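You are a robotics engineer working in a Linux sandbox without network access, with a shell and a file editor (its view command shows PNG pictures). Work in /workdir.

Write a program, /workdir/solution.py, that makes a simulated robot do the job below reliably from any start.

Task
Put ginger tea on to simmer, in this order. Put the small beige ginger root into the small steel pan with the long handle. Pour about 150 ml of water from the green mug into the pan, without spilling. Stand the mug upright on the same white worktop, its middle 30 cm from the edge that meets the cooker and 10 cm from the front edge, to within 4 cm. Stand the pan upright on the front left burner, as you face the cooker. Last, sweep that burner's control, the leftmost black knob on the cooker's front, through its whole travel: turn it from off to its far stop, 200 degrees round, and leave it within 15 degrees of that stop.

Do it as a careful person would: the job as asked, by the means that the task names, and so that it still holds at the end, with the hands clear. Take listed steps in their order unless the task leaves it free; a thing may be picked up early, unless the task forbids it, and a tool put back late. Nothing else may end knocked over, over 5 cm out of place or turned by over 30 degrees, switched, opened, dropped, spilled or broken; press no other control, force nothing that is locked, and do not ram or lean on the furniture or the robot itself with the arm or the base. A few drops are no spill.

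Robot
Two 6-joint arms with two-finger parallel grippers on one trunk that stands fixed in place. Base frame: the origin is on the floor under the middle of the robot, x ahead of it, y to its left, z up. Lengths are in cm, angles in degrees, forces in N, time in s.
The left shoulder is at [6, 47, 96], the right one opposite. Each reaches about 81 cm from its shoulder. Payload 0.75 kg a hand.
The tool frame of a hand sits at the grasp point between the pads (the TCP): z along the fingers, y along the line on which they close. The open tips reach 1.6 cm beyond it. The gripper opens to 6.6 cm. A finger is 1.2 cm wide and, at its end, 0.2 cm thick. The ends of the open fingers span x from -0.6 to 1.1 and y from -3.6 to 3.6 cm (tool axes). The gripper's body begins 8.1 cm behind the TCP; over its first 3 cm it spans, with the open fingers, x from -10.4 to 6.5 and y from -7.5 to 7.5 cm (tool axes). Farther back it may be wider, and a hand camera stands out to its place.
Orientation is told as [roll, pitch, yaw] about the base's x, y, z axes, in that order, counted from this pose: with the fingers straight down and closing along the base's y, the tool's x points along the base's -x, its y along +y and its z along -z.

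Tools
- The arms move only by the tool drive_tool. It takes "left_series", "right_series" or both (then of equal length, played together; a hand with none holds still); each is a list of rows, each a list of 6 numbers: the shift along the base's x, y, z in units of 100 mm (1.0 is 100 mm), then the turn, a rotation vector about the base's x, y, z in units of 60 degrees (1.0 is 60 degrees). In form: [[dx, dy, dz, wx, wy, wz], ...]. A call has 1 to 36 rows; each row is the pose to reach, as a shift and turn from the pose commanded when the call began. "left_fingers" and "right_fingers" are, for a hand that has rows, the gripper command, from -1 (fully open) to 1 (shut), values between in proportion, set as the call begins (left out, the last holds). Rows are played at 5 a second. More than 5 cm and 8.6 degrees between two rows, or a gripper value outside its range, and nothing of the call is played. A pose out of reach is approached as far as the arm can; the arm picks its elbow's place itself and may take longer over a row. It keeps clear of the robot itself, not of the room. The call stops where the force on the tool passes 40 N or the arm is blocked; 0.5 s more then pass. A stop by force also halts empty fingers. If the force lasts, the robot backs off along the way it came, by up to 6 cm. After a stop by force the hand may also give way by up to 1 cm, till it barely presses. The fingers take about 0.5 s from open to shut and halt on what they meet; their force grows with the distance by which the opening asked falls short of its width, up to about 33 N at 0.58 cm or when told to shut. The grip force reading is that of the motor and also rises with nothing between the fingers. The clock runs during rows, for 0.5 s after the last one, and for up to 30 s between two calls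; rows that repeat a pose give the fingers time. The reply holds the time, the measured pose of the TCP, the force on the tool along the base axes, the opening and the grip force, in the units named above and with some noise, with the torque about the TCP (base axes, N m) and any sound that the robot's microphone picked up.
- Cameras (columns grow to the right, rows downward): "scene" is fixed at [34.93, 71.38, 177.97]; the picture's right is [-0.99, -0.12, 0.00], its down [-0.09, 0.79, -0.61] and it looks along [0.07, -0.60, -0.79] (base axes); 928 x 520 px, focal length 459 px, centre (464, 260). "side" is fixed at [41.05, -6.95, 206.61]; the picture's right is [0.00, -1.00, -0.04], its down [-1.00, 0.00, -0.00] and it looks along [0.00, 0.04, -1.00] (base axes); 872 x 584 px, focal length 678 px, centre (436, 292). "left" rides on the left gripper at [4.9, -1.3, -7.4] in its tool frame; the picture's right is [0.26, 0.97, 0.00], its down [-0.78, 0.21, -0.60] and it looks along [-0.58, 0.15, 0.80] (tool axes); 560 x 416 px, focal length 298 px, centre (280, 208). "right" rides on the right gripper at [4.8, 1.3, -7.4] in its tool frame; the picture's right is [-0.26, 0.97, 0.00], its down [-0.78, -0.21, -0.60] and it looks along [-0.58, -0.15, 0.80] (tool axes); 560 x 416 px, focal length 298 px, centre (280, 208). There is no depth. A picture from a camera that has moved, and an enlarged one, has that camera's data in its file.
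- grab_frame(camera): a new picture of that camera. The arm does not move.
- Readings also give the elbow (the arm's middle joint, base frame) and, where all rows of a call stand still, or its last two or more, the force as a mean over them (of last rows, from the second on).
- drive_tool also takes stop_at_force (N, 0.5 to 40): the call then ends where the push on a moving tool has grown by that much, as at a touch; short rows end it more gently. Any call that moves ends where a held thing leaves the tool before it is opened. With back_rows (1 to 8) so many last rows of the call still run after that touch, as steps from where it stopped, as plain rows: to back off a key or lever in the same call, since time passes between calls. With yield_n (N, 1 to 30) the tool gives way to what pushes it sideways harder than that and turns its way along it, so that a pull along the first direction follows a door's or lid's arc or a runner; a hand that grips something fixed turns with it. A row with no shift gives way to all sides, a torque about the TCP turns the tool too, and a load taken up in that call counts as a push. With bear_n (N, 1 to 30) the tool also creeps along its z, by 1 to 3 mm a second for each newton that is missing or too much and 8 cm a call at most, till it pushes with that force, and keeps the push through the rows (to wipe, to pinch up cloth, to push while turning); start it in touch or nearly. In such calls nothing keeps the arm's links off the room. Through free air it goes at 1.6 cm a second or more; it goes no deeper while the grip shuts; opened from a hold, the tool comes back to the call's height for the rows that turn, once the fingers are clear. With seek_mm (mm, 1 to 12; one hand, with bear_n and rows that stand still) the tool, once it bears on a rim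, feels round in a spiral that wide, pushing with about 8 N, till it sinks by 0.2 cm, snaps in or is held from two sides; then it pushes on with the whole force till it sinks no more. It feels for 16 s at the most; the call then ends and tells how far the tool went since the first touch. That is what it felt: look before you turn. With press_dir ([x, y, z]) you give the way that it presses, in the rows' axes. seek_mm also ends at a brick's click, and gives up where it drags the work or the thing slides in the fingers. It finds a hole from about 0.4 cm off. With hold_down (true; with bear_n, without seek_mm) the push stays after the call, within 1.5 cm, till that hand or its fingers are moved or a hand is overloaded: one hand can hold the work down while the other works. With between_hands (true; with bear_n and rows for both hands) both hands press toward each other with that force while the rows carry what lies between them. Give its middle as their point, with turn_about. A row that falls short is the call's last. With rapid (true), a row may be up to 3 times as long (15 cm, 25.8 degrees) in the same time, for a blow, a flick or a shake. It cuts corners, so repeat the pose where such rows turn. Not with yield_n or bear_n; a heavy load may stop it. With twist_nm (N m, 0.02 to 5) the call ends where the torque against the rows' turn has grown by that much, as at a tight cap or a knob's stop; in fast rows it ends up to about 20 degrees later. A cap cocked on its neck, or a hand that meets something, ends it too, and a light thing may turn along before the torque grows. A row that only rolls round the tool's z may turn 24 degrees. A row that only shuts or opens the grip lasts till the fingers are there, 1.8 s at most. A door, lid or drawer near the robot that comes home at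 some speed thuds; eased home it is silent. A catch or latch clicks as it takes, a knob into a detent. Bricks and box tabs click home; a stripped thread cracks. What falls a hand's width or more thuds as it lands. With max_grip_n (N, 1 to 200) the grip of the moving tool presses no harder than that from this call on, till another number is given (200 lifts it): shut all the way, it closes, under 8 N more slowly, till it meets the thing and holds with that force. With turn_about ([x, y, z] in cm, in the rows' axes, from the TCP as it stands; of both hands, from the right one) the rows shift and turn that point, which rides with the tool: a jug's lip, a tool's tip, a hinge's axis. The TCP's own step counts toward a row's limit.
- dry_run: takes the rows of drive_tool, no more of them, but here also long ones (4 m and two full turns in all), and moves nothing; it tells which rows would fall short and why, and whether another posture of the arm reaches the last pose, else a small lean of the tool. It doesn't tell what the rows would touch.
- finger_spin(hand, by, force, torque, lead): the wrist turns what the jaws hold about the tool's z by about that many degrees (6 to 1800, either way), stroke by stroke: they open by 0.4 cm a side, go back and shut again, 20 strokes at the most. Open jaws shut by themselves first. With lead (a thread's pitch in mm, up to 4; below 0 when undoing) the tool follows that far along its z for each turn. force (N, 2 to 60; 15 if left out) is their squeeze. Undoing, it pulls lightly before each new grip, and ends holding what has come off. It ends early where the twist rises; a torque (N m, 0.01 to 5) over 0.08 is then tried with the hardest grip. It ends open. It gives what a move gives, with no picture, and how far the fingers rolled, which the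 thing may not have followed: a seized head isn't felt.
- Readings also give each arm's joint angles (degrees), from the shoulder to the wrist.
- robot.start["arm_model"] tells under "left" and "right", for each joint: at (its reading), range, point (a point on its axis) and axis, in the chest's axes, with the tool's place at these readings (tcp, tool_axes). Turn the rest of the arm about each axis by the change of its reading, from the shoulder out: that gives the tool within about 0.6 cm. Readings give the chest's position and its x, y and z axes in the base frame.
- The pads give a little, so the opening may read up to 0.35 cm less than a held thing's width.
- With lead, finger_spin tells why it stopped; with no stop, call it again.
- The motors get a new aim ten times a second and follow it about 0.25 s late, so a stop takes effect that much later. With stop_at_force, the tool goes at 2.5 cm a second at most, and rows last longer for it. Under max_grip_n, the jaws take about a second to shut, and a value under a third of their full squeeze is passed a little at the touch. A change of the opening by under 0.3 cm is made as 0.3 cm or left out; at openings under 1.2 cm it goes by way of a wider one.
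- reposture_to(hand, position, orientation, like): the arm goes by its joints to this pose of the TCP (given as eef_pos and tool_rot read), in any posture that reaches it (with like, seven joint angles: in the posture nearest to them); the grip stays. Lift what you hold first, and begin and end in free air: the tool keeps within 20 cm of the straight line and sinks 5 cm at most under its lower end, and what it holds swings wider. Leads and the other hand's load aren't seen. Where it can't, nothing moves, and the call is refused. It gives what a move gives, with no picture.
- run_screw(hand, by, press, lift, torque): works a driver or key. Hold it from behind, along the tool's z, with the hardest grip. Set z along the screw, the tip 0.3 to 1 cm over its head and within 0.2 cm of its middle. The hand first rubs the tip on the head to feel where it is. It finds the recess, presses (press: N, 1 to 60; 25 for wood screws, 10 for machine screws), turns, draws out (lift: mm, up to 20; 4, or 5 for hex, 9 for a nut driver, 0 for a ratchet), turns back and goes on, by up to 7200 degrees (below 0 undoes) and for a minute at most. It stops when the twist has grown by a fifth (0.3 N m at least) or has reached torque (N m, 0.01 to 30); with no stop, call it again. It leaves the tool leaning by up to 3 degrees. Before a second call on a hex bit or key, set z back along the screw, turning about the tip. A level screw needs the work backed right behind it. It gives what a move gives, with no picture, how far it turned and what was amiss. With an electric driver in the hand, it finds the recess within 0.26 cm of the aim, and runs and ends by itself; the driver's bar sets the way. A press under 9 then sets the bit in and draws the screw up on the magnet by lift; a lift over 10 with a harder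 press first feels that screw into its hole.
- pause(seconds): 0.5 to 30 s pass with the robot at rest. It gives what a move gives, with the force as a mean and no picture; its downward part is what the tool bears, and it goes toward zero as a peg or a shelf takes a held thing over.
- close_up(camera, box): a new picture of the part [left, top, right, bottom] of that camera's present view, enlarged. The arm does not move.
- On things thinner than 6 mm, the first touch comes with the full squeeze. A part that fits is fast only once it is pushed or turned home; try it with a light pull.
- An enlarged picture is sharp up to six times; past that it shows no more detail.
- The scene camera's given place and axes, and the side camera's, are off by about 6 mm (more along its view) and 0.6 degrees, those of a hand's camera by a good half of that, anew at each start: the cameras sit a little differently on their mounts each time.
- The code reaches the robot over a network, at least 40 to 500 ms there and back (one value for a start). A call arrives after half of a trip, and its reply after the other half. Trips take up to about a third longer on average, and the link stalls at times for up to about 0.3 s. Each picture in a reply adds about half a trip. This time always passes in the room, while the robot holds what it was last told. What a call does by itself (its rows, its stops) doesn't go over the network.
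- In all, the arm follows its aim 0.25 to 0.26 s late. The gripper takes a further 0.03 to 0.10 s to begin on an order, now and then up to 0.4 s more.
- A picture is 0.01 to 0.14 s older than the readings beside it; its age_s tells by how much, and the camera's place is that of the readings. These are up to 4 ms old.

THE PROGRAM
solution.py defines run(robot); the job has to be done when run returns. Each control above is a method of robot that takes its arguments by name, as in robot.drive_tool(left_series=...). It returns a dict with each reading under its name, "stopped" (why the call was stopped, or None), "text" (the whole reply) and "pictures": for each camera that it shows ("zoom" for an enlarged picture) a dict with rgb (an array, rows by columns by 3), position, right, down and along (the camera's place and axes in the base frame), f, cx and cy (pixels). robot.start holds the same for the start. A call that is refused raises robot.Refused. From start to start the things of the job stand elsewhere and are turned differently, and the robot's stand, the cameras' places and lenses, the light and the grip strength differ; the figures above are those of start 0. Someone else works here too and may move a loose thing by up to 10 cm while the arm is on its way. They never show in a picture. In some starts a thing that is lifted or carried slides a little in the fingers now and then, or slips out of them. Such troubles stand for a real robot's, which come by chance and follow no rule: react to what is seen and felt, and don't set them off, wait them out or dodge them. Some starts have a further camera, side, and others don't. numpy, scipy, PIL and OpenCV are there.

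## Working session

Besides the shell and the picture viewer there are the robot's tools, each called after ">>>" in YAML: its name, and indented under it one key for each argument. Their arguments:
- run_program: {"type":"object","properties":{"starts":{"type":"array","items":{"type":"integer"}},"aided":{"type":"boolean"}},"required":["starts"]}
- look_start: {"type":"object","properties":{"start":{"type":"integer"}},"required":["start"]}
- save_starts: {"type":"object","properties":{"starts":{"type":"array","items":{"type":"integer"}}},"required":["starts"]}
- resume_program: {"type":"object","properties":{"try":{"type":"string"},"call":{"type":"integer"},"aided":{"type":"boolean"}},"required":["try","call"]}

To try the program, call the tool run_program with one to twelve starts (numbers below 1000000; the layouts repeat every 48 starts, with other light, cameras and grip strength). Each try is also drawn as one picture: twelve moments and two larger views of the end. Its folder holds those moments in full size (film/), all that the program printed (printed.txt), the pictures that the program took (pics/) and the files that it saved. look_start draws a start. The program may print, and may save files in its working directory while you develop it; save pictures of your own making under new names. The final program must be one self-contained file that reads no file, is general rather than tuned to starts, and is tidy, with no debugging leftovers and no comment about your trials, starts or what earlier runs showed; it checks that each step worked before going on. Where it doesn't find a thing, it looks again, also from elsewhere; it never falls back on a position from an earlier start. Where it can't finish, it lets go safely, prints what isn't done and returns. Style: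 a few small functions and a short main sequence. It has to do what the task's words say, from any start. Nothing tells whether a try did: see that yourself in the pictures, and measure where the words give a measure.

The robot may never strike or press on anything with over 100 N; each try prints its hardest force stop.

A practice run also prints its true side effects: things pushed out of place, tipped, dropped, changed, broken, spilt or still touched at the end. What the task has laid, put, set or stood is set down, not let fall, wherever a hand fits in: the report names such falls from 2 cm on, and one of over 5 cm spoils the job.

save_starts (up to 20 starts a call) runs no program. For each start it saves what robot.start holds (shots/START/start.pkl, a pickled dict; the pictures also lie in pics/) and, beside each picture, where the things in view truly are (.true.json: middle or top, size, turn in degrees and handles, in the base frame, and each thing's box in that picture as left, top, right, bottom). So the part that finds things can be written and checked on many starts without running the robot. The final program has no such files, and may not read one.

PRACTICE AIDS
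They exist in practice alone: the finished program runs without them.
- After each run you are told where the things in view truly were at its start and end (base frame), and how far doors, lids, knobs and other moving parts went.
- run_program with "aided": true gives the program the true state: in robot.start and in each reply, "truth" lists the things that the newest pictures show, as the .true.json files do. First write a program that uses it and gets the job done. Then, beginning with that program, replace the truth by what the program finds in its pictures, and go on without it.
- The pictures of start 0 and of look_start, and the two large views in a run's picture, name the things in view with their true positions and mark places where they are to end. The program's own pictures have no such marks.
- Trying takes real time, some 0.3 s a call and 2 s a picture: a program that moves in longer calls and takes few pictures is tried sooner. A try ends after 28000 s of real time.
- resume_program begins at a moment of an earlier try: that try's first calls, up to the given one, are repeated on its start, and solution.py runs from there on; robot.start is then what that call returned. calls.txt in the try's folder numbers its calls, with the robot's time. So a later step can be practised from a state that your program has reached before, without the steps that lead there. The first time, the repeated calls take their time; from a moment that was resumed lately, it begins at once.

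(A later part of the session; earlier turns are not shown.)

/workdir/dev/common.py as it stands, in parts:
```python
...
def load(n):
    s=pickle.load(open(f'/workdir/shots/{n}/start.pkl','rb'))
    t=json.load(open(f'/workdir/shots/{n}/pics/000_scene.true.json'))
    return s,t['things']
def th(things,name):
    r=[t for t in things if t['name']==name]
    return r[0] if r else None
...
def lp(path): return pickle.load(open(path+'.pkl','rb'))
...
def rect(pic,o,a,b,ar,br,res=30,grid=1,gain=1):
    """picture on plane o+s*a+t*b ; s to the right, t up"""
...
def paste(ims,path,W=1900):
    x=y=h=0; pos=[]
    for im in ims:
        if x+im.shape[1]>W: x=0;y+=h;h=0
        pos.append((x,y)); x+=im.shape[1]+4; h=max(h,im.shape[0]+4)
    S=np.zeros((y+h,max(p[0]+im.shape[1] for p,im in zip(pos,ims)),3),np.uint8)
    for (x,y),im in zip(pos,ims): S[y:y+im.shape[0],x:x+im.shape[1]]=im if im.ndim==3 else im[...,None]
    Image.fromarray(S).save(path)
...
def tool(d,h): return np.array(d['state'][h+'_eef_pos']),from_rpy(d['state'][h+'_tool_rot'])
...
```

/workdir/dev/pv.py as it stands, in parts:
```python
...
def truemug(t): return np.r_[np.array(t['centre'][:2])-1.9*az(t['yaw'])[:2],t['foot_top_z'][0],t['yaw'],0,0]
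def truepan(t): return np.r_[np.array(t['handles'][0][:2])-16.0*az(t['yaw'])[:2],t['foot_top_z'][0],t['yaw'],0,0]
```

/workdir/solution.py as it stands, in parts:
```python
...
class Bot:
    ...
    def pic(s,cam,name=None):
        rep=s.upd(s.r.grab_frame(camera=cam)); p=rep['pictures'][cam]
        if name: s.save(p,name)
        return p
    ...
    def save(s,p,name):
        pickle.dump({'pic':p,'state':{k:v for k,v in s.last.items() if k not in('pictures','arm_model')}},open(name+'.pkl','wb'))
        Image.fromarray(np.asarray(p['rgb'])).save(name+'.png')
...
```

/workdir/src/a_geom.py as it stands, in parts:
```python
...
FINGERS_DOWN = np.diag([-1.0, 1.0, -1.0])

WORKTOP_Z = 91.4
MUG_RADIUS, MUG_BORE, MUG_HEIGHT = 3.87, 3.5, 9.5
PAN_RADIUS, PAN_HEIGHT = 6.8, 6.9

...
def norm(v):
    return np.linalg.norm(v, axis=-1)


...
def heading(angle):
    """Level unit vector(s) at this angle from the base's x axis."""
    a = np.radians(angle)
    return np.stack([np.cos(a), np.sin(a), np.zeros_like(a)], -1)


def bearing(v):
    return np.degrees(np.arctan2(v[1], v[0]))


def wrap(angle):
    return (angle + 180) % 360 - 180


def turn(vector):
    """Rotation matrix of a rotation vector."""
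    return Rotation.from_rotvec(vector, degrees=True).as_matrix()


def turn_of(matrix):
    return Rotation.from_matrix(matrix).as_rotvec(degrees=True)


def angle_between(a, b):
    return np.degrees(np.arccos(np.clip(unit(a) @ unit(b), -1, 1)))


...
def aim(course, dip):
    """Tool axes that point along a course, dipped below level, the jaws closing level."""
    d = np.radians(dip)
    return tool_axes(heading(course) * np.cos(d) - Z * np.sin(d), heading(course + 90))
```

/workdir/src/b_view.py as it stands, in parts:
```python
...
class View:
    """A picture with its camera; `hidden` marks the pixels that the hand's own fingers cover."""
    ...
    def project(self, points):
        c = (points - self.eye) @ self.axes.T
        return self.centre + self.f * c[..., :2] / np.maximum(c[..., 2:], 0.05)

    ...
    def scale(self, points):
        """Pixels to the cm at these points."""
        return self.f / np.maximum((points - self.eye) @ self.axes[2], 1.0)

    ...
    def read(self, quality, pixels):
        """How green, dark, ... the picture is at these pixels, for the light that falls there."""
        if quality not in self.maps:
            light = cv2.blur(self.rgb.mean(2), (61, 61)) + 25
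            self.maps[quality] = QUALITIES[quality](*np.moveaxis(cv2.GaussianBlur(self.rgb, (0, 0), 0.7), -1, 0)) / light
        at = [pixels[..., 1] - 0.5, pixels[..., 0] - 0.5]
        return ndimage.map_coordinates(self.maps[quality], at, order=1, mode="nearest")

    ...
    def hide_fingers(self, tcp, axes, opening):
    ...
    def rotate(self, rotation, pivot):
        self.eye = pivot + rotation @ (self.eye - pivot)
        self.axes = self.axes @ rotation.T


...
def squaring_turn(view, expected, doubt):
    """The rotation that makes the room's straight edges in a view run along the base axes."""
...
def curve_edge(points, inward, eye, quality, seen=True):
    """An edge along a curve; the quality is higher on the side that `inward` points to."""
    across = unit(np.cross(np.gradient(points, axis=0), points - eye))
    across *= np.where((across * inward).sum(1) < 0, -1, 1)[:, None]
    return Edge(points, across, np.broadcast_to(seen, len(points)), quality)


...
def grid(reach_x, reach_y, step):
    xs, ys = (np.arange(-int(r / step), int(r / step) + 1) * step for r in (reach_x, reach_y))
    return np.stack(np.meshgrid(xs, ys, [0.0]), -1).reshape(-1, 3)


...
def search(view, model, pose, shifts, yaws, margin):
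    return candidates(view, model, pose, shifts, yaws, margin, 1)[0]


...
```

View /workdir/start0/pics/000_scene.png

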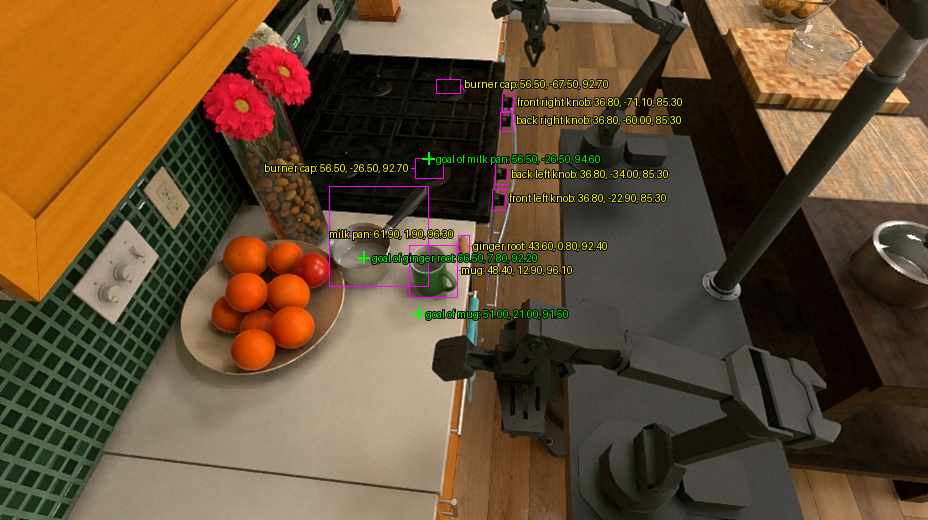

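```bash
cd /workdir; ls runs runs/008_start6 runs/008_start6/*/ | head -80; python3 - <<'E'
import pickle
s=pickle.load(open('shots/0/start.pkl','rb'))
print(s.keys())
print(s['arm_model'])
print(s['text'][:1500] if 'text' in s else '')
E
cat shots/0/pics/000_scene.true.json | python3 -c "
import json,sys
for t in json.load(sys.stdin)['things']: print({k:v for k,v in t.items() if k!='box'})"
```

```text
runs:
004_start0
005_start4
005_start6
006_start4
007_start4
008_start6

runs/008_start6:
at0.pkl
at0.png
at1.pkl
at1.png
at2.pkl
at2.png
calls.txt
film
film.png
l0.pkl
l0.png
l1.pkl
l1.png
l2.pkl
l2.png
pics
pre0.pkl
pre0.png
pre1.pkl
pre1.png
pre2.pkl
pre2.png
printed.txt
s0.pkl
s0.png
s1.pkl
s1.png
s2.pkl
s2.png
solution.py

runs/008_start6/film/:
00_0s.png
01_6s.png
02_12s.png
03_28s.png
04_33s.png
05_41s.png
06_47s.png
07_53s.png
08_59s.png
09_73s.png
10_79s.png
11_79s.png

runs/008_start6/pics/:
000_left.json
000_left.png
000_right.json
000_right.png
000_scene.json
000_scene.png
000_side.json
000_side.png
006_right.json
006_right.png
009_right.json
009_right.png
012_side.json
012_side.png
014_right.json
014_right.png
015_zoom.json
015_zoom.png
022_side.json
022_side.png
026_right.json
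026_right.png
030_right.json
030_right.png
032_side.json
dict_keys(['stopped', 'text', 't', 'left_eef_pos', 'left_tool_rot', 'left_wrist_force', 'left_ft_torque', 'left_grip_width', 'left_gripper_force', 'left_joint angles', 'left_elbow', 'right_eef_pos', 'right_tool_rot', 'right_wrist_force', 'right_ft_torque', 'right_grip_width', 'right_gripper_force', 'right_joint angles', 'right_elbow', 'chest position', 'chest axes', 'pictures', 'arm_model'])
{'left': {'at': [0.1, -19.29, 0.0, 90.78, -0.12, 108.89, 0.13], 'range': [[-175.0, 175.0], [-104.0, 70.0], [0.0, 0.0], [2.0, 178.0], [-175.0, 175.0], [-105.0, 126.0], [-175.0, 175.0]], 'point': [[6.0, 47.0, -4.81], [6.0, 47.0, 0.0], [6.0, 47.0, 0.0], [1.71, 47.01, 30.28], [20.67, 46.98, 36.63], [30.16, 46.96, 39.81], [30.09, 46.98, 29.33]], 'axis': [[0.0, 0.0, -1.0], [0.0017, 1.0, 0.0], [0.0, 0.0, 0.0], [0.0017, 1.0, 0.0], [-0.9483, 0.0016, -0.3175], [0.001, 1.0, 0.0021], [0.0067, -0.0021, 1.0]], 'slides': [False, False, False, False, False, False, False], 'tcp': [30.03, 47.0, 19.83], 'tool_axes': [[-1.0, -0.0021, 0.0059], [-0.0021, 1.0, 0.0021], [-0.0059, 0.0021, -1.0]]}, 'right': {'at': [0.0, -19.25, 0.0, 90.76, 0.08, 108.96, -0.09], 'range': [[-175.0, 175.0], [-104.0, 70.0], [0.0, 0.0], [2.0, 178.0], [-175.0, 175.0], [-105.0, 126.0], [-175.0, 175.0]], 'point': [[6.0, -47.0, -4.8], [6.0, -47.0, 0.0], [6.0, -47.0, 0.0], [1.73, -47.0, 30.29], [20.7, -47.0, 36.63], [30.19, -47.0, 39.8], [30.1, -46.99, 29.32]], 'axis': [[0.0, 0.0, 1.0], [0.0, 1.0, 0.0], [0.0, 0.0, 0.0], [0.0, 1.0, 0.0], [0.9484, 0.0, 0.317], [-0.0005, 1.0, 0.0014], [-0.0083, 0.0014, -1.0]], 'slides': [False, False, False, False, False, False, False], 'tcp': [30.03, -46.97, 19.82], 'tool_axes': [[-1.0, -0.0012, 0.0075], [-0.0012, 1.0, 0.0014], [-0.0075, 0.0014, -1.0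]]}}
t: 0.0
left_eef_pos: [30.05, 47.02, 115.83]
left_tool_rot: [0.1, 0.3, 0.1]
left_wrist_force: [0.2, -0.3, 0.2]
left_ft_torque: [0.01, 0.06, 0.0]
left_grip_width: 6.6
left_gripper_force: 0.0
left_joint angles: [0.1, -19.3, 0.0, 90.8, -0.1, 108.9, 0.1]
left_elbow: [1.68, 46.99, 126.29]
right_eef_pos: [30.04, -46.97, 115.81]
right_tool_rot: [0.1, 0.4, 0.1]
right_wrist_force: [0.8, 0.1, -0.3]
right_ft_torque: [-0.02, -0.05, -0.02]
right_grip_width: 6.6
right_gripper_force: 0.0
right_joint angles: [0.0, -19.2, 0.0, 90.8, 0.1, 109.0, -0.1]
right_elbow: [1.7, -47.01, 126.32]
chest position: [0.01, 0.0, 96.0]
chest axes: [[1.0, 0.0, 0.0], [0.0, 1.0, 0.0], [0.0, 0.0, 1.0]]
{'name': 'ginger root', 'centre': [43.6, 0.8, 92.4], 'size': [6.6, 2.8, 2.2], 'yaw': -80.0, 'tilt': 10, 'foot_top_z': [90.9, 93.9]}
{'name': 'milk pan', 'centre': [61.9, 1.9, 96.3], 'size': [28.8, 14.5, 9.8], 'yaw': -125.0, 'tilt': 0, 'foot_top_z': [91.4, 101.2], 'handles': [[57.3, -5.3, 99.0]]}
{'name': 'mug', 'centre': [48.4, 12.9, 96.1], 'size': [11.6, 7.8, 9.5], 'yaw': 150.0, 'tilt': 0, 'foot_top_z': [91.4, 100.9], 'handles': [[43.8, 15.6, 96.9]]}
{'name': 'left worktop', 'top': [54.0, 23.0, 91.4], 'size': [58.0, 22.0], 'yaw': -90.0}
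{'name': 'front left ring', 'top': [56.5, -26.5, 94.6], 'size': [17.0, 17.0], 'yaw': -90.0}
{'name': 'front left knob', 'centre': [36.8, -22.9, 85.3], 'handles': [[35.4, -22.9, 85.3]], 'moves': 'turns', 'axis': [-1.0, 0.0, 0.0], 'pivot': [38.2, -22.9, 85.3], 'now': 0.0, 'shut_open': [0.0, 200.0]}
{'name': 'back right knob', 'centre': [36.8, -60.0, 85.3], 'handles': [[35.4, -60.0, 85.3]], 'moves': 'turns', 'axis': [-1.0, 0.0, 0.0], 'pivot': [38.2, -60.0, 85.3], 'now': 0.0, 'shut_open': [0.0, 200.0]}
{'name': 'back left knob', 'centre': [36.8, -34.0, 85.3], 'handles': [[35.4, -34.0, 85.3]], 'moves': 'turns', 'axis': [-1.0, 0.0, 0.0], 'pivot': [38.2, -34.0, 85.3], 'now': 0.0, 'shut_open': [0.0, 200.0]}
{'name': 'front right knob', 'centre': [36.8, -71.1, 85.3], 'handles': [[35.4, -71.1, 85.3]], 'moves': 'turns', 'axis': [-1.0, 0.0, 0.0], 'pivot': [38.2, -71.1, 85.3], 'now': 0.0, 'shut_open': [0.0, 200.0]}
{'name': 'burner cap', 'centre': [56.5, -67.5, 92.7], 'size': [8.0, 8.0, 0.7], 'yaw': -90.0, 'tilt': 0, 'foot_top_z': [92.4, 93.1]}
{'name': 'burner cap', 'centre': [56.5, -26.5, 92.7], 'size': [8.0, 8.0, 0.7], 'yaw': -90.0, 'tilt': 0, 'foot_top_z': [92.4, 93.1]}
```

```bash
cd /workdir/dev; python3 - <<'E'
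from pv import *
A=[]
for n in range(48):
    s,T=load(n)
    c=np.array(th(T,'left worktop')['top'])-[13,32,0]
    m=truemug(th(T,'mug'));p=truepan(th(T,'milk pan'));g=th(T,'ginger root')
    A.append(np.r_[c[:2],m[:2]-c[:2],m[3],p[:2]-c[:2],p[3],np.array(g['centre'][:2])-c[:2],g['yaw'],g['tilt']])
A=np.array(A)
print(A.min(0));print(A.max(0))
from collections import defaultdict
d=defaultdict(list)
for n,a in enumerate(A): d[(round(a[0]),round(a[1]))].append(n)
for k in sorted(d): print(k,d[k])
print(A[:14].round(0))
E
cat ../runs/008_start6/calls.txt | head -12
```

```text
[  31.    -19.      9.05   20.95  150.     25.48   16.81 -125.      1.7     3.   -114.     10.  ]
[  41.      6.      9.15   20.95  150.     25.48   16.81 -125.      4.     10.9   117.     10.  ]
(31, -19) [6, 9]
(31, -9) [1, 24, 45]
(31, -4) [43]
(31, 1) [4, 5, 7, 10, 11, 12, 13, 14, 15, 16, 18, 19, 26, 28, 32, 33, 34, 35, 40, 47]
(31, 6) [23]
(36, -14) [2, 46]
(36, -4) [27, 37]
(36, 1) [17, 20, 44]
(36, 6) [3, 21, 29, 31, 38, 39, 41, 42]
(41, -9) [0, 8, 22, 25, 30, 36]
[[  41.   -9.    9.   21.  150.   25.   17. -125.    3.   10.  -80.   10.]
 [  31.   -9.    9.   21.  150.   25.   17. -125.    2.    6.   70.   10.]
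 [  36.  -14.    9.   21.  150.   25.   17. -125.    2.    7.   97.   10.]
 [  36.    6.    9.   21.  150.   25.   17. -125.    3.    6.  -78.   10.]
 [  31.    1.    9.   21.  150.   25.   17. -125.    4.    8.   86.   10.]
 [  31.    1.    9.   21.  150.   25.   17. -125.    3.    5. -105.   10.]
 [  31.  -19.    9.   21.  150.   25.   17. -125.    4.    9.   92.   10.]
 [  31.    1.    9.   21.  150.   25.   17. -125.    3.   10.  -99.   10.]
 [  41.   -9.    9.   21.  150.   25.   17. -125.    3.    6.   64.   10.]
 [  31.  -19.    9.   21.  150.   25.   17. -125.    3.    9.  -83.   10.]
 [  31.    1.    9.   21.  150.   25.   17. -125.    4.    6.   84.   10.]
 [  31.    1.    9.   21.  150.   25.   17. -125.    3.    7.  -93.   10.]
 [  31.    1.    9.   21.  150.   25.   17. -125.    3.    6.   82.   10.]
 [  31.    1.    9.   21.  150.   25.   17. -125.    2.    5.  -99.   10.]]
1 1.1 s drive_tool
2 4.5 s drive_tool
3 5.7 s drive_tool
4 6.6 s drive_tool
5 6.8 s grab_frame
6 8.5 s drive_tool
7 9.4 s drive_tool
8 9.7 s grab_frame
9 11.7 s drive_tool
10 11.9 s grab_frame
11 15.2 s drive_tool
12 15.5 s grab_frame
```

```bash
cd /workdir/dev; python3 - <<'E'
from pv import *
ims=[]
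for n in (0,3):
    s,T=load(n)
    c=np.array(th(T,'left worktop')['top'])-[13,32,0]
    ims.append(rect(s['pictures']['side'],c+[0,0,6],[0,-1,0],[1,0,0],(-55,35),(-10,60),res=9,grid=5))
paste(ims,'a.png')
E
```

```text
(no output)
```

View /workdir/dev/a.png

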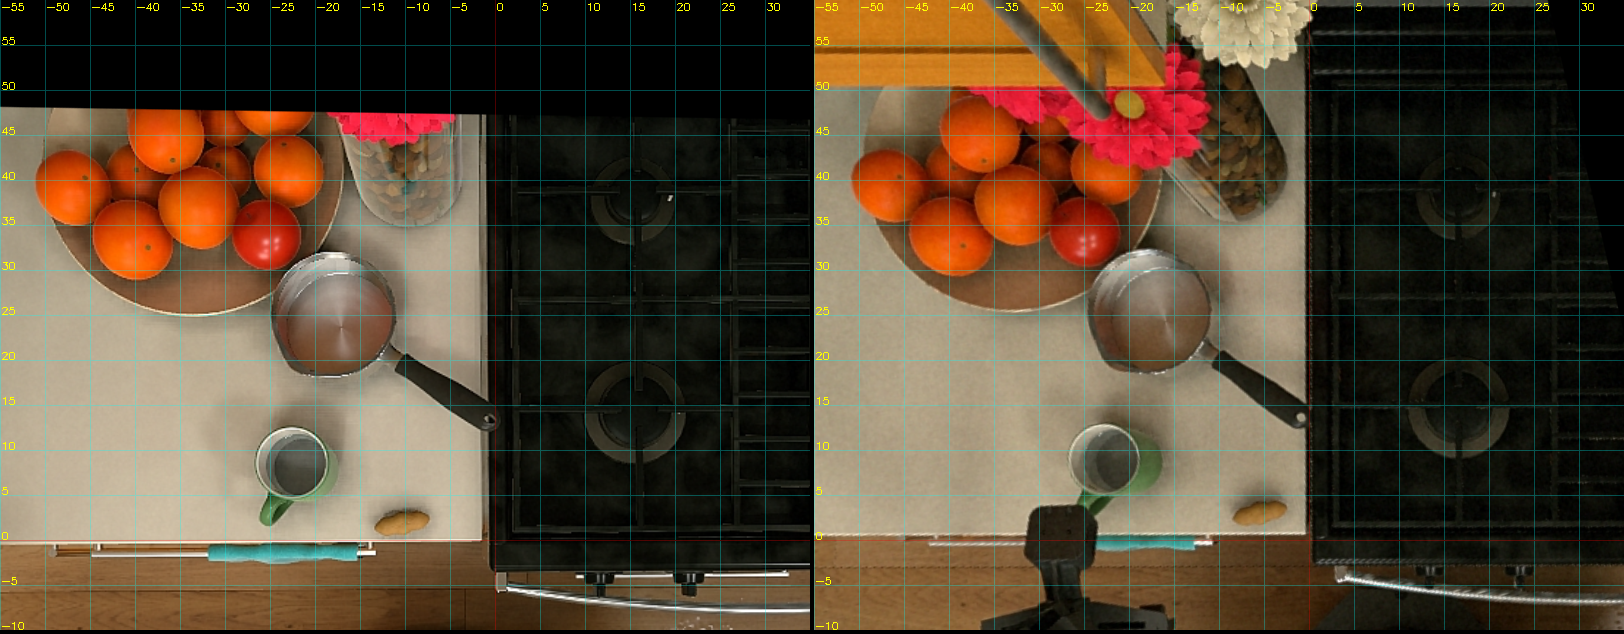

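```bash
cd /workdir/dev; ls ../runs/004_start0/*.png ../runs/005_start4/*.png; cat e1.py; python3 - <<'E'
from pv import *
ims=[lp('../runs/004_start0/'+n)['pic']['rgb'] for n in ('R1','R2','R3')]
ims=[(255*(i/255.)**0.6).astype(np.uint8) for i in ims]
paste(ims,'a.png')
E
```

```text
../runs/004_start0/L1.png
../runs/004_start0/L2.png
../runs/004_start0/R1.png
../runs/004_start0/R2.png
../runs/004_start0/R3.png
../runs/004_start0/S1.png
../runs/004_start0/S2.png
../runs/004_start0/film.png
../runs/004_start0/scene_knob.png
../runs/004_start0/scene_mug.png
../runs/004_start0/scene_pan.png
../runs/004_start0/side_knob.png
../runs/004_start0/side_mug.png
../runs/004_start0/side_pan.png
../runs/005_start4/film.png
../runs/005_start4/scene_mug.png
../runs/005_start4/scene_pan.png
../runs/005_start4/side_mug.png
../runs/005_start4/side_pan.png
def run(robot):
    b=Bot(robot)
    print(robot.start.keys()); print(json.dumps(robot.start['truth'])[:3000])
    P=robot.start['pictures']
    for cam in('scene','side'):
        for nm in('mug','milk pan','front left knob'):
            t=b.truth(nm)
            z=b.zoom(cam,boxat(P[cam],t['centre'],16 if 'pan' in nm else 8),f'{cam}_{nm.split()[-1]}')
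            print(cam,nm,z['rgb'].shape,z['f'],z['cx'],z['cy'])
    print(b.rep['text'])
    m=np.array(b.truth('mug')['centre']); k=np.array(b.truth('front left knob')['centre'])
    rep=b.go('left',m+[-4,8,16],rot([0,0,1],-40)@R0); print(rep['text']); print(rep.keys(), rep['pictures'].keys())
    b.show('left'); b.pic('left','L1')
    b.go('left',m+[-1,2,12],rot([0,0,1],-40)@rot([0,1,0],15)@R0); b.show('left'); b.pic('left','L2')
    b.go('right',k+[-8,0,25],R0); b.show('right'); b.pic('right','R1')
    b.go('right',k+[-6,0,6],R0); b.show('right'); b.pic('right','R2')
    b.go('right',k+[-5,0,4],rot([0,1,0],-35)@R0); b.show('right'); b.pic('right','R3')
    b.pic('scene','S1');b.pic('side','S2')
```

View /workdir/dev/a.png

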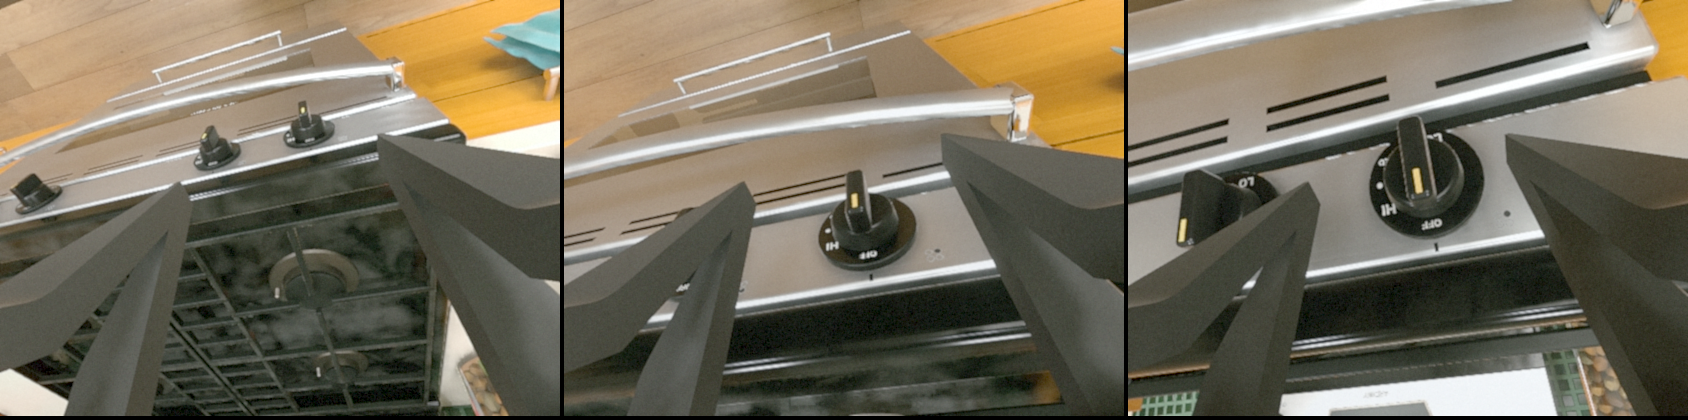

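```bash
cd /workdir; cat > src/d_arm.py <<'E'


# ---------------------------------------------------------------- the arms

class Unfinished(Exception):
    """A step can't be done."""


def postures(side, place, axes):
    """Both sets of joint angles (wrist bent either way) that reach a pose; none if it is too far."""
    mirror = -1 if side == "left" else 1
    span = place - HAND_LENGTH * axes[:, 2] - SHOULDERS[side]
    reach = norm(span)
    if not 9 < reach < UPPER_ARM + FOREARM - 0.3:
        return []
    lift, fold = (np.degrees(np.arccos((a * a + reach * reach - b * b) / (2 * a * reach)))
                  for a, b in ((UPPER_ARM, FOREARM), (FOREARM, UPPER_ARM)))
    waist, lean = bearing(span), angle_between(Z, span)
    at_wrist = (turn(Z * waist) @ turn(Y * (lean + fold))).T @ axes
    bend = angle_between(Z, at_wrist[:, 2])
    first = bearing(at_wrist[:, 2])
    last = bearing((turn(Z * first) @ turn(Y * bend)).T @ at_wrist[:, 0])
    return [np.array([mirror * waist, lean - lift - ELBOW_OFFSET, 0, lift + fold + ELBOW_OFFSET,
                      mirror * wrap(first + flip), sign * bend, mirror * wrap(last + flip)])
            for flip, sign in ((0, 1), (180, -1))]


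def leeway(joints):
    """Degrees that the joint nearest to its stop has left."""
    return np.delete(np.minimum(joints - JOINT_RANGE[:, 0], JOINT_RANGE[:, 1] - joints), 2).min()


def between(start, end, step, swing):
    """Poses from one to another, the last included, at most `step` and `swing` apart."""
    rotation = turn_of(end[1] @ start[1].T)
    count = int(np.ceil(max(norm(end[0] - start[0]) / step, norm(rotation) / swing, 1)))
    return [(start[0] + share * (end[0] - start[0]), turn(share * rotation) @ start[1])
            for share in np.arange(1, count + 1) / count]


class Hand:
    """An arm with its gripper and camera. `skew` is what the tool is truly turned beyond its reading."""

    def __init__(self, robot, side, readings):
        self.robot, self.side, self.readings = robot, side, readings
        self.skew = np.eye(3)

    def call(self, control, **arguments):
        reply = getattr(self.robot, control)(**arguments)
        self.readings.update(reply)
        return reply

    def reading(self, name):
        return np.array(self.readings[f"{self.side}_{name}"], float)

    @property
    def place(self):
        return self.reading("eef_pos")

    @property
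    def read_axes(self):
        return Rotation.from_euler("xyz", self.reading("tool_rot"), degrees=True).as_matrix() @ FINGERS_DOWN

    @property
    def axes(self):
        return self.read_axes @ self.skew

    @property
    def opening(self):
        return float(self.reading("grip_width"))

    def play(self, poses, **options):
        """Plays poses as rows, from where the tool is. Tells whether they all ran."""
        place, axes = self.place, self.axes
        for first in range(0, len(poses), 36):
            part = poses[first:first + 36]
            rows = [np.r_[(p - place) / 10, turn_of(a @ axes.T) / 60].tolist() for p, a in part]
            if self.call("drive_tool", **{f"{self.side}_series": rows}, **options)["stopped"]:
                return False
            place, axes = part[-1]
        return True

    def move(self, place=None, axes=None, speed=12.0, within=None, **options):
        """Goes straight to a pose and, with `within`, makes up for sag till it is that near."""
        goal = (self.place if place is None else place, self.axes if axes is None else axes)
        for _ in range(4):
            poses = between((self.place, self.axes), goal, speed / 5, min(0.6 * speed, 8))
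            if not self.play(poses + poses[-1:], **options):
                return False
            if within is None or max(norm(goal[0] - self.place), norm(turn_of(goal[1] @ self.axes.T)) / 4) < within:
                break
        return True

    def swing_to(self, place, axes, like=None):
        """Goes through free air by the joints, into the posture that is farthest from their stops."""
        options = postures(self.side, place, axes @ self.skew.T)
        if like is None:
            like = max(options, key=leeway)
        orientation = Rotation.from_matrix(axes @ self.skew.T @ FINGERS_DOWN).as_euler("xyz", degrees=True)
        return not self.call("reposture_to", hand=self.side, position=place.tolist(), orientation=orientation.tolist(),
                             like=like.tolist())["stopped"]

    def fingers(self, opening, rows=3, **options):
        command = float(np.clip(1 - opening / 3.3, -1, 1))
        self.play([(self.place, self.axes)] * rows, **{f"{self.side}_fingers": command}, **options)
        return self.opening

    def look(self, level=True):
        """A picture of the hand's camera, set square by the room's edges."""
        view = View(self.call("grab_frame", camera=self.side)["pictures"][self.side])
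        view.hide_fingers(self.place, self.read_axes, self.opening)
        if level:
            self.skew = self.read_axes.T @ squaring_turn(view, self.axes @ self.read_axes.T, 3.0) @ self.read_axes
        view.rotate(self.axes @ self.read_axes.T, self.place)
        return view
E
python3 - <<'E'
import re
p='/workdir/src/a_geom.py'
s=open(p).read()
s=s.replace('''WORKTOP_Z = 91.4''','''SHOULDERS = {"left": np.array([6.0, 47.0, 96.0]), "right": np.array([6.0, -47.0, 96.0])}
UPPER_ARM, FOREARM, HAND_LENGTH, ELBOW_OFFSET = 30.6, 30.0, 20.0, 11.25
JOINT_RANGE = np.array([(-175, 175), (-104, 70), (0, 0), (2, 178), (-175, 175), (-105, 126), (-175, 175)])

WORKTOP_Z = 91.4''')
open(p,'w').write(s)
E
cat > dev/x.py <<'E'


# ---- development aids
import pickle
from PIL import Image
np.set_printoptions(precision=2, suppress=True, linewidth=200)
def hands(robot):
    readings = dict(robot.start)
    return Hand(robot, "left", readings), Hand(robot, "right", readings)
def show(h, tag=''):
    L = h.readings; s = h.side
    print(tag, 't', L['t'], s[0], h.place, np.array(L[s+'_tool_rot']), 'F', np.round(L[s+'_wrist_force']), 'w', h.opening, L[s+'_gripper_force'], 'q', np.round(L[s+'_joint angles']), L.get('stopped') or '')
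def keep(h, pic, name):
    pickle.dump({'pic': pic, 'state': {k: v for k, v in h.readings.items() if k not in ('pictures', 'arm_model')}, 'skew': h.skew}, open(name+'.pkl', 'wb'))
    Image.fromarray(np.asarray(pic['rgb'])).save(name+'.png')
def snap(h, name, level=True):
    v = h.look(level); keep(h, h.readings['pictures'][h.side], name); return v
def zoom(h, cam, P, r, name=None):
    v = View(START['pictures'][cam]); u, w = v.project(np.asarray(P, float)); s = r*v.scale(np.asarray(P, float))
    box = [max(0, u-s), max(0, w-s), min(v.size[0], u+s), min(v.size[1], w+s)]
    p = h.call('close_up', camera=cam, box=[int(round(b)) for b in box])['pictures']['zoom']
    if name: keep(h, p, name)
    return View(p)
def truth(h, name):
    for t in h.readings['truth']:
        if t['name'] == name: return t
def brief(t): return t and {k: v for k, v in t.items() if k not in ('name', 'size', 'box', 'moves', 'axis', 'shut_open')}
def true_corner(h): return np.array(truth(h, 'left worktop')['top'])-[13, 32, 0]
def true_mug(h):
    t = truth(h, 'mug'); return np.r_[np.array(t['centre'][:2])-1.9*heading(t['yaw'])[:2], t['foot_top_z'][0], t['yaw'], 0, 0]
def true_pan(h):
    t = truth(h, 'milk pan'); return np.r_[np.array(t['handles'][0][:2])-16.0*heading(t['yaw'])[:2], t['foot_top_z'][0], t['yaw'], 0, 0]
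START = {}
E
cat > dev/mk.sh <<'E'
#!/bin/bash
# mk.sh exp.py : src/[a-y]_*.py + dev/x.py + exp ; no argument: the final program
cd /workdir
if [ $# -eq 0 ]; then cat src/[a-z]_*.py > solution.py; else cat src/[a-y]_*.py dev/x.py "$@" > solution.py; fi
python3 -m py_compile solution.py && echo built
E
cd dev; python3 - <<'E'
from pv import *
for f in ('../runs/008_start6/at1','../runs/006_start4/at1'):
  d=lp(f)
  for h in('left','right'):
    p,R=tool(d,h); print(h,d['state'][h+'_joint angles'],postures(h,p,R))
E
cat > e6.py <<'E'
def run(robot):
    START.update(robot.start); L, R = hands(robot)
    k = np.array(truth(R, 'front left knob')['pivot'])
    for dip, roll in [(0,0),(0,90),(15,0),(15,90),(25,0),(25,90),(25,-90),(35,90),(35,180)]:
        A = aim(0, dip) @ turn(Z*roll); P = k-2.2*X
        poses = [(P+[-2,0,20], aim(0,50)), (P, aim(0,dip)), (P, A)]
        rows = [np.r_[(p-R.place)/10, turn_of(a@R.axes.T)/60].tolist() for p, a in poses]
        print(dip, roll, np.round(postures('right', P, A)), robot.dry_run(right_series=rows)['text'][:420].replace('\n', ' '))
    P = np.array([38., 12, 125])
    for i, A in enumerate([aim(-60, 0), aim(-60, 0)@turn(Z*90)]):
        L.swing_to(P, A); show(L); L.move(P, A, within=.2); show(L)
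        zoom(L, 'side', P-10*A[:, 2], 16, f'hand{i}')
    for d in ([1,0,0],[-.5,0,0],[0,0,.5],[0,0,-.5],[0,.5,0],[0,-.3,0]):
        p = L.place; L.move(p+d, speed=5); print(d, L.place-p)
E
./mk.sh dev/e6.py
```

```text
left [5.2, -21.3, 0.0, 88.6, -0.1, 113.2, 5.2] [array([  5.27, -21.33,   0.  ,  88.58,  -0.17, 113.27,   5.31]), array([   5.27,  -21.33,    0.  ,   88.58,  179.83, -113.27, -174.69])]
right [29.7, 13.1, 0.0, 108.5, 86.9, 21.9, -99.8] [array([ 29.69,  13.  ,   0.  , 108.55,  87.12,  21.91, -99.96]), array([ 29.69,  13.  ,   0.  , 108.55, -92.88, -21.91,  80.04])]
left [41.4, -30.9, 0.0, 150.6, -58.7, 10.3, 63.9] [array([ 41.55, -30.99,   0.  , 150.67, -59.33,  10.3 ,  64.72]), array([  41.55,  -30.99,    0.  ,  150.67,  120.67,  -10.3 , -115.28])]
right [-0.1, -19.3, 0.0, 90.8, 0.1, 108.9, 0.0] [array([ -0.11, -19.36,   0.  ,  90.82,   0.11, 108.93,   0.13]), array([  -0.11,  -19.36,    0.  ,   90.82, -179.89, -108.93, -179.87])]
built
```

>>> run_program:
  starts: [4]
  aided: true

```text
start 4: the program ran to its end; ended at 19 s after 23 calls; force stops 0; side effects: none; picture: runs/009_start4/film.png
truly, at the start (base frame, cm): ginger root middle [35.0, 9.2, 92.4], turned 86.0 degrees; milk pan middle [51.9, 11.9, 96.3], turned -125.0 degrees; mug middle [38.4, 22.9, 96.1], turned 150.0 degrees; left worktop top [44.0, 33.0, 91.4], turned -90.0 degrees; front left ring top [46.5, -16.5, 94.6], turned -90.0 degrees; front left knob middle [26.8, -12.9, 85.3], turned to 0.0 degrees (shut 0.0, open 200.0); burner cap middle [46.5, -57.5, 92.7], turned -90.0 degrees; back right knob middle [26.8, -50.0, 85.3], turned to 0.0 degrees (shut 0.0, open 200.0); front right knob middle [26.8, -61.1, 85.3], turned to 0.0 degrees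 (shut 0.0, open 200.0); right hob grate middle [58.2, -54.6, 92.7], turned -90.0 degrees; back left knob middle [26.8, -24.0, 85.3], turned to 0.0 degrees (shut 0.0, open 200.0); burner cap middle [46.5, -16.5, 92.7], turned -90.0 degrees; pink gerbera middle [71.2, 8.6, 115.6], turned -90.0 degrees; left hob grate middle [58.2, -19.4, 92.7], turned -90.0 degrees; apple middle [65.5, 25.2, 97.5], turned -104.0 degrees; pink gerbera middle [71.4, 13.8, 115.3], turned -90.0 degrees
truly, at the end (base frame, cm): ginger root middle [35.0, 9.2, 92.4], turned 86.0 degrees; milk pan middle [51.9, 11.9, 96.3], turned -125.0 degrees; mug middle [38.4, 22.9, 96.1], turned 150.0 degrees; left worktop top [44.0, 33.0, 91.4], turned -90.0 degrees; front left ring top [46.5, -16.5, 94.6], turned -90.0 degrees; front left knob middle [26.8, -12.9, 85.3], turned to 0.0 degrees (shut 0.0, open 200.0); pink gerbera middle [71.2, 8.6, 115.6], turned -90.0 degrees; burner cap middle [46.5, -57.5, 92.7], turned -90.0 degrees; back right knob middle [26.8, -50.0, 85.3], turned to 0.0 degrees (shut 0.0, open 200.0); pink gerbera middle [71.4, 13.8, 115.3], turned -90.0 degrees; front right knob middle [26.8, -61.1, 85.3], turned to 0.0 degrees (shut 0.0, open 200.0); right hob grate middle [58.2, -54.6, 92.7], turned -90.0 degrees; cream gerbera middle [73.7, 5.1, 115.6], turned -90.0 degrees; back left knob middle [26.8, -24.0, 85.3], turned to 0.0 degrees (shut 0.0, open 200.0); tall glass vase middle [74.5, 9.8, 110.6], turned -90.0 degrees; apple middle [65.5, 25.2, 97.5], turned -104.0 degrees
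truly, parts that move: front left knob turns from 0 (shut) to 200 (open) degrees: 0 at the start, 0 to 0 on the way, 0 at the end; back right knob turns from 0 (shut) to 200 (open) degrees: 0 at the start, 0 to 0 on the way, 0 at the end; front right knob turns from 0 (shut) to 200 (open) degrees: 0 at the start, 0 to 0 on the way, 0 at the end; back left knob turns from 0 (shut) to 200 (open) degrees: 0 at the start, 0 to 0 on the way, 0 at the end
. 100. -67. -33.]] right hand would fall short: row 2, 3 (row 2: the arm would meet the robot's body; short by 0.5 cm and 1.0 degrees; no clear posture reaches the last pose from here; it does with the tool turned by [-4.0, 11.0, -10.0] degrees about the base axes)
25 90 [[  87.   28.    0.  122.  -80.   67. -123.]
 [  87.   28.    0.  122.  100.  -67.   57.]] right hand would fall short: row 2, 3 (row 2: the arm would meet the robot's body; short by 0.5 cm and 1.0 degrees; no clear posture reaches the last pose from here; it does with the tool turned by [0.0, 15.0, 0.0] degrees about the base axes)
25 -90 [[  87.   28.    0.  122.  -80.   67.   57.]
 [  87.   28.    0.  122.  100.  -67. -123.]] right hand would fall short: row 2, 3 (row 2: the arm would meet the robot's body; short by 0.5 cm and 1.0 degrees; no clear posture reaches the last pose from here; it does with the tool turned by [0.0, 15.0, 0.0] degrees about the base axes)
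35 90 [[  84.   23.    0.  122.  -72.   59. -132.]
 [  84.   23.    0.  122.  108.  -59.   48.]] right hand would fall short: row 3 (row 3: joint 6 at its end (1 is at the shoulder); short by 0.1 cm and 51.0 degrees; no clear posture reaches the last pose from here; it does with the tool turned by [0.0, 15.0, 0.0] degrees about the base axes)
35 180 [[ 84.  23.   0. 122. -72.  59. -42.]
 [ 84.  23.   0. 122. 108. -59. 138.]] right hand would fall short: row 3 (row 3: joint 6 at its end (1 is at the shoulder); short by 0.3 cm and 137.0 degrees; no clear posture reaches the last pose from here; it does with the tool turned by [-6.0, 11.0, -9.0] degrees about the base axes)
 t 3.5 l [ 38.5   11.38 123.62] [-14.1 -88.2 -46.5] F [10. -8.  2.] w 6.6 0.1 q [ 39. -13.   0. 107.  96.  22. -97.] 
 t 4.5 l [ 38.08  12.04 125.02] [164.4 -89.8 135.8] F [10. -6.  2.] w 6.6 0.0 q [ 39. -14.   0. 107.  98.  21. -99.] 
 t 9.4 l [ 38.12  12.01 124.69] [  89.7   -0.2 -149.6] F [-3.  1.  2.] w 6.6 0.1 q [ 39. -14.   0. 108. -82. -21.  -8.] 
 t 12.3 l [ 38.02  11.95 124.96] [  90.1    0.  -150.2] F [-8.  5. -4.] w 6.6 0.1 q [ 39. -14.   0. 107. -82. -22.  -9.] 
[1, 0, 0] [0.9  0.11 0.06]
[-0.5, 0, 0] [-0.11 -0.17  0.03]
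[0, 0, 0.5] [-0.02 -0.03 -0.16]
[0, 0, -0.5] [0.01 0.01 0.25]
[0, 0.5, 0] [ 0.21  0.29 -0.4 ]
[0, -0.3, 0] [-0.05 -0.05 -0.04]
```

```bash
cd /workdir/dev; head -c 2200 ../runs/009_start4/printed.txt | cut -c1-260; python3 - <<'E'
from pv import *
ims=[]
for i in (0,1):
    d=lp(f'../runs/009_start4/hand{i}'); p,R=tool(d,'left')
    ims.append(rect(d['pic'],p,R[:,2],R[:,1-i],(-26,4),(-13,10),res=28,grid=2,gain=1.8))
paste(ims,'a.png')
E
```

```text
0 0 [[ 90.  43.   0. 119. -90.  90. 162.]
 [ 90.  43.   0. 119.  90. -90. -18.]] right hand would fall short: row 2, 3 (row 2: the arm would meet the robot's body; short by 3.4 cm and 9.0 degrees; no clear posture reaches the last pose from here; it does with the tool turned by [0.0, 30.0, 0.0] degree
0 90 [[  90.   43.    0.  119.  -90.   90. -108.]
 [  90.   43.    0.  119.   90.  -90.   72.]] right hand would fall short: row 2, 3 (row 2: the arm would meet the robot's body; short by 3.4 cm and 9.0 degrees; no clear posture reaches the last pose from here)
15 0 [[ 89.  34.   0. 122. -85.  76. 154.]
 [ 89.  34.   0. 122.  95. -76. -26.]] right hand would fall short: row 2, 3 (row 2: the arm would meet the robot's body; short by 1.9 cm and 3.0 degrees; no clear posture reaches the last pose from here; it does with the tool turned by [0.0, 15.0, 0.0] degree
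15 90 [[  89.   34.    0.  122.  -85.   76. -116.]
 [  89.   34.    0.  122.   95.  -76.   64.]] right hand would fall short: row 2, 3 (row 2: the arm would meet the robot's body; short by 1.9 cm and 3.0 degrees; no clear posture reaches the last pose from here; it does with the tool turned by [0.0, 30.0, 0.0]
25 0 [[ 87.  28.   0. 122. -80.  67. 147.]
 [ 87.  28.   0. 122. 100. -67. -33.]] right hand would fall short: row 2, 3 (row 2: the arm would meet the robot's body; short by 0.5 cm and 1.0 degrees; no clear posture reaches the last pose from here; it does with the tool turned by [-4.0, 11.0, -10.0] deg
25 90 [[  87.   28.    0.  122.  -80.   67. -123.]
 [  87.   28.    0.  122.  100.  -67.   57.]] right hand would fall short: row 2, 3 (row 2: the arm would meet the robot's body; short by 0.5 cm and 1.0 degrees; no clear posture reaches the last pose from here; it does with the tool turned by [0.0, 15.0, 0.0]
25 -90 [[  87.   28.    0.  122.  -80.   67.   57.]
 [  87.   28.    0.  122.  100.  -67. -123.]] right hand would fall short: row 2, 3 (row 2: the arm would meet the robot's body; short by 0.5 cm and 1.0 degrees; no clear posture reaches the last pose from here; it does with
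```

View /workdir/dev/a.png

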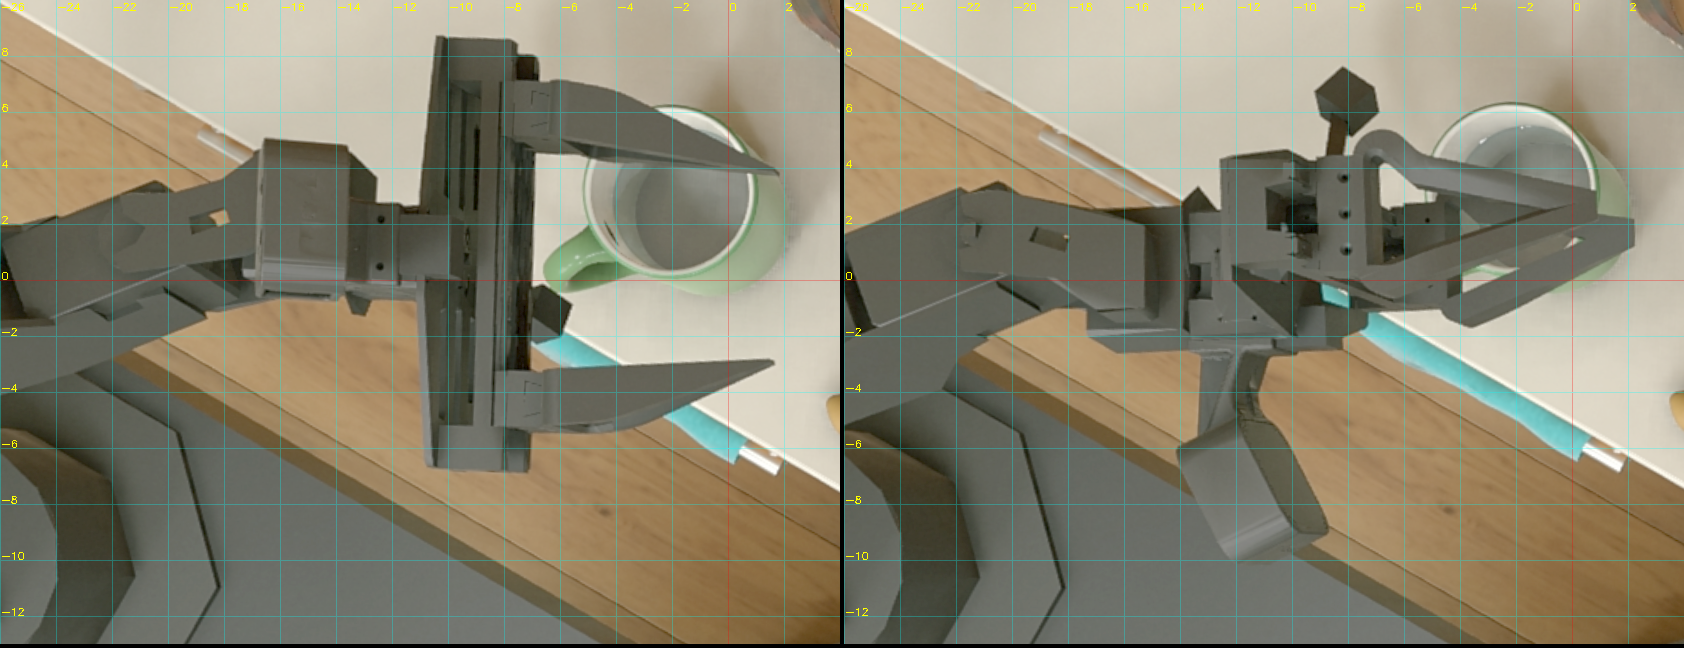

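```bash
cd /workdir
cat >> src/c_models.py <<'E'


def dial_model(eye):
    """The dial plate of a cooker knob; the knob's axis is the z axis."""
    around = heading(np.linspace(0, 360, 48, endpoint=False))
    return [curve_edge(DIAL_RADIUS * around + 0.2 * Z, -around, eye, "dark")]
E
sed -i 's/^PAN_RADIUS, PAN_HEIGHT = 6.8, 6.9/PAN_RADIUS, PAN_HEIGHT = 6.8, 6.9\nDIAL_RADIUS = 2.7/' src/a_geom.py
cat > dev/e7.py <<'E'
def see_knob(R, k, name):
    v = snap(R, name)
    pose = np.r_[k, 0, 0, -90]
    sh = grid(3, 3, .25)[:, [2, 0, 1]]
    pose = search(v, dial_model, pose, sh, [0], 0.25)
    pose, sc = fit([v], dial_model, pose, [2, 2, 2, 0, 0, 0], 0.6)
    print(name, 'dial', pose[:3], round(sc, 2), 'skew', turn_of(R.skew), 'now', truth(R, 'front left knob')['now'])
    return pose[:3]
def run(robot):
    START.update(robot.start); L, R = hands(robot)
    k = np.array(truth(R, 'front left knob')['pivot'])
    A = aim(0, 47)
    R.swing_to(k+[-7, 0, 16], A); show(R)
    k = see_knob(R, k, 'far')
    R.move(k+[-6, 0, 1], A, within=.4); show(R)
    k = see_knob(R, k, 'k0')
    print(robot.dry_run(right_series=[[0,0,0,0,0,0]]))
    for i in range(3):
        a0, a1 = -30, 40
        B = turn(-X*a0) @ A
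        off = lambda a, d: k + turn(-X*a) @ (d - 1.6*A[:, 2]*0 )
        P0 = np.array([-1.9, 0, 1.0])
        R.move(off(a0, P0-[3, 0, 0]), B, within=.3); R.fingers(5.0)
        k = see_knob(R, k, f'pre{i}')
        R.move(off(a0, P0), B, speed=4, within=.25); show(R, 'at'); snap(R, f'at{i}', False)
        R.fingers(0, rows=6, max_grip_n=15); show(R, 'grip'); snap(R, f'g{i}', False)
        p, ax = R.place, R.axes
        R.play([(k+turn(-X*a)@(p-k), turn(-X*a)@ax) for a in list(np.linspace(5, 70, 14))+[70]]); show(R, 'turned'); snap(R, f't{i}', False)
        print('now', truth(R, 'front left knob')['now'])
        R.fingers(5.5, rows=4); R.move(R.place-[3.5, 0, 0], speed=6)
        R.move(k+[-6, 0, 1], A, within=.4)
        k = see_knob(R, k, f'k{i+1}')
E
dev/mk.sh dev/e7.py
```

```text
built
```

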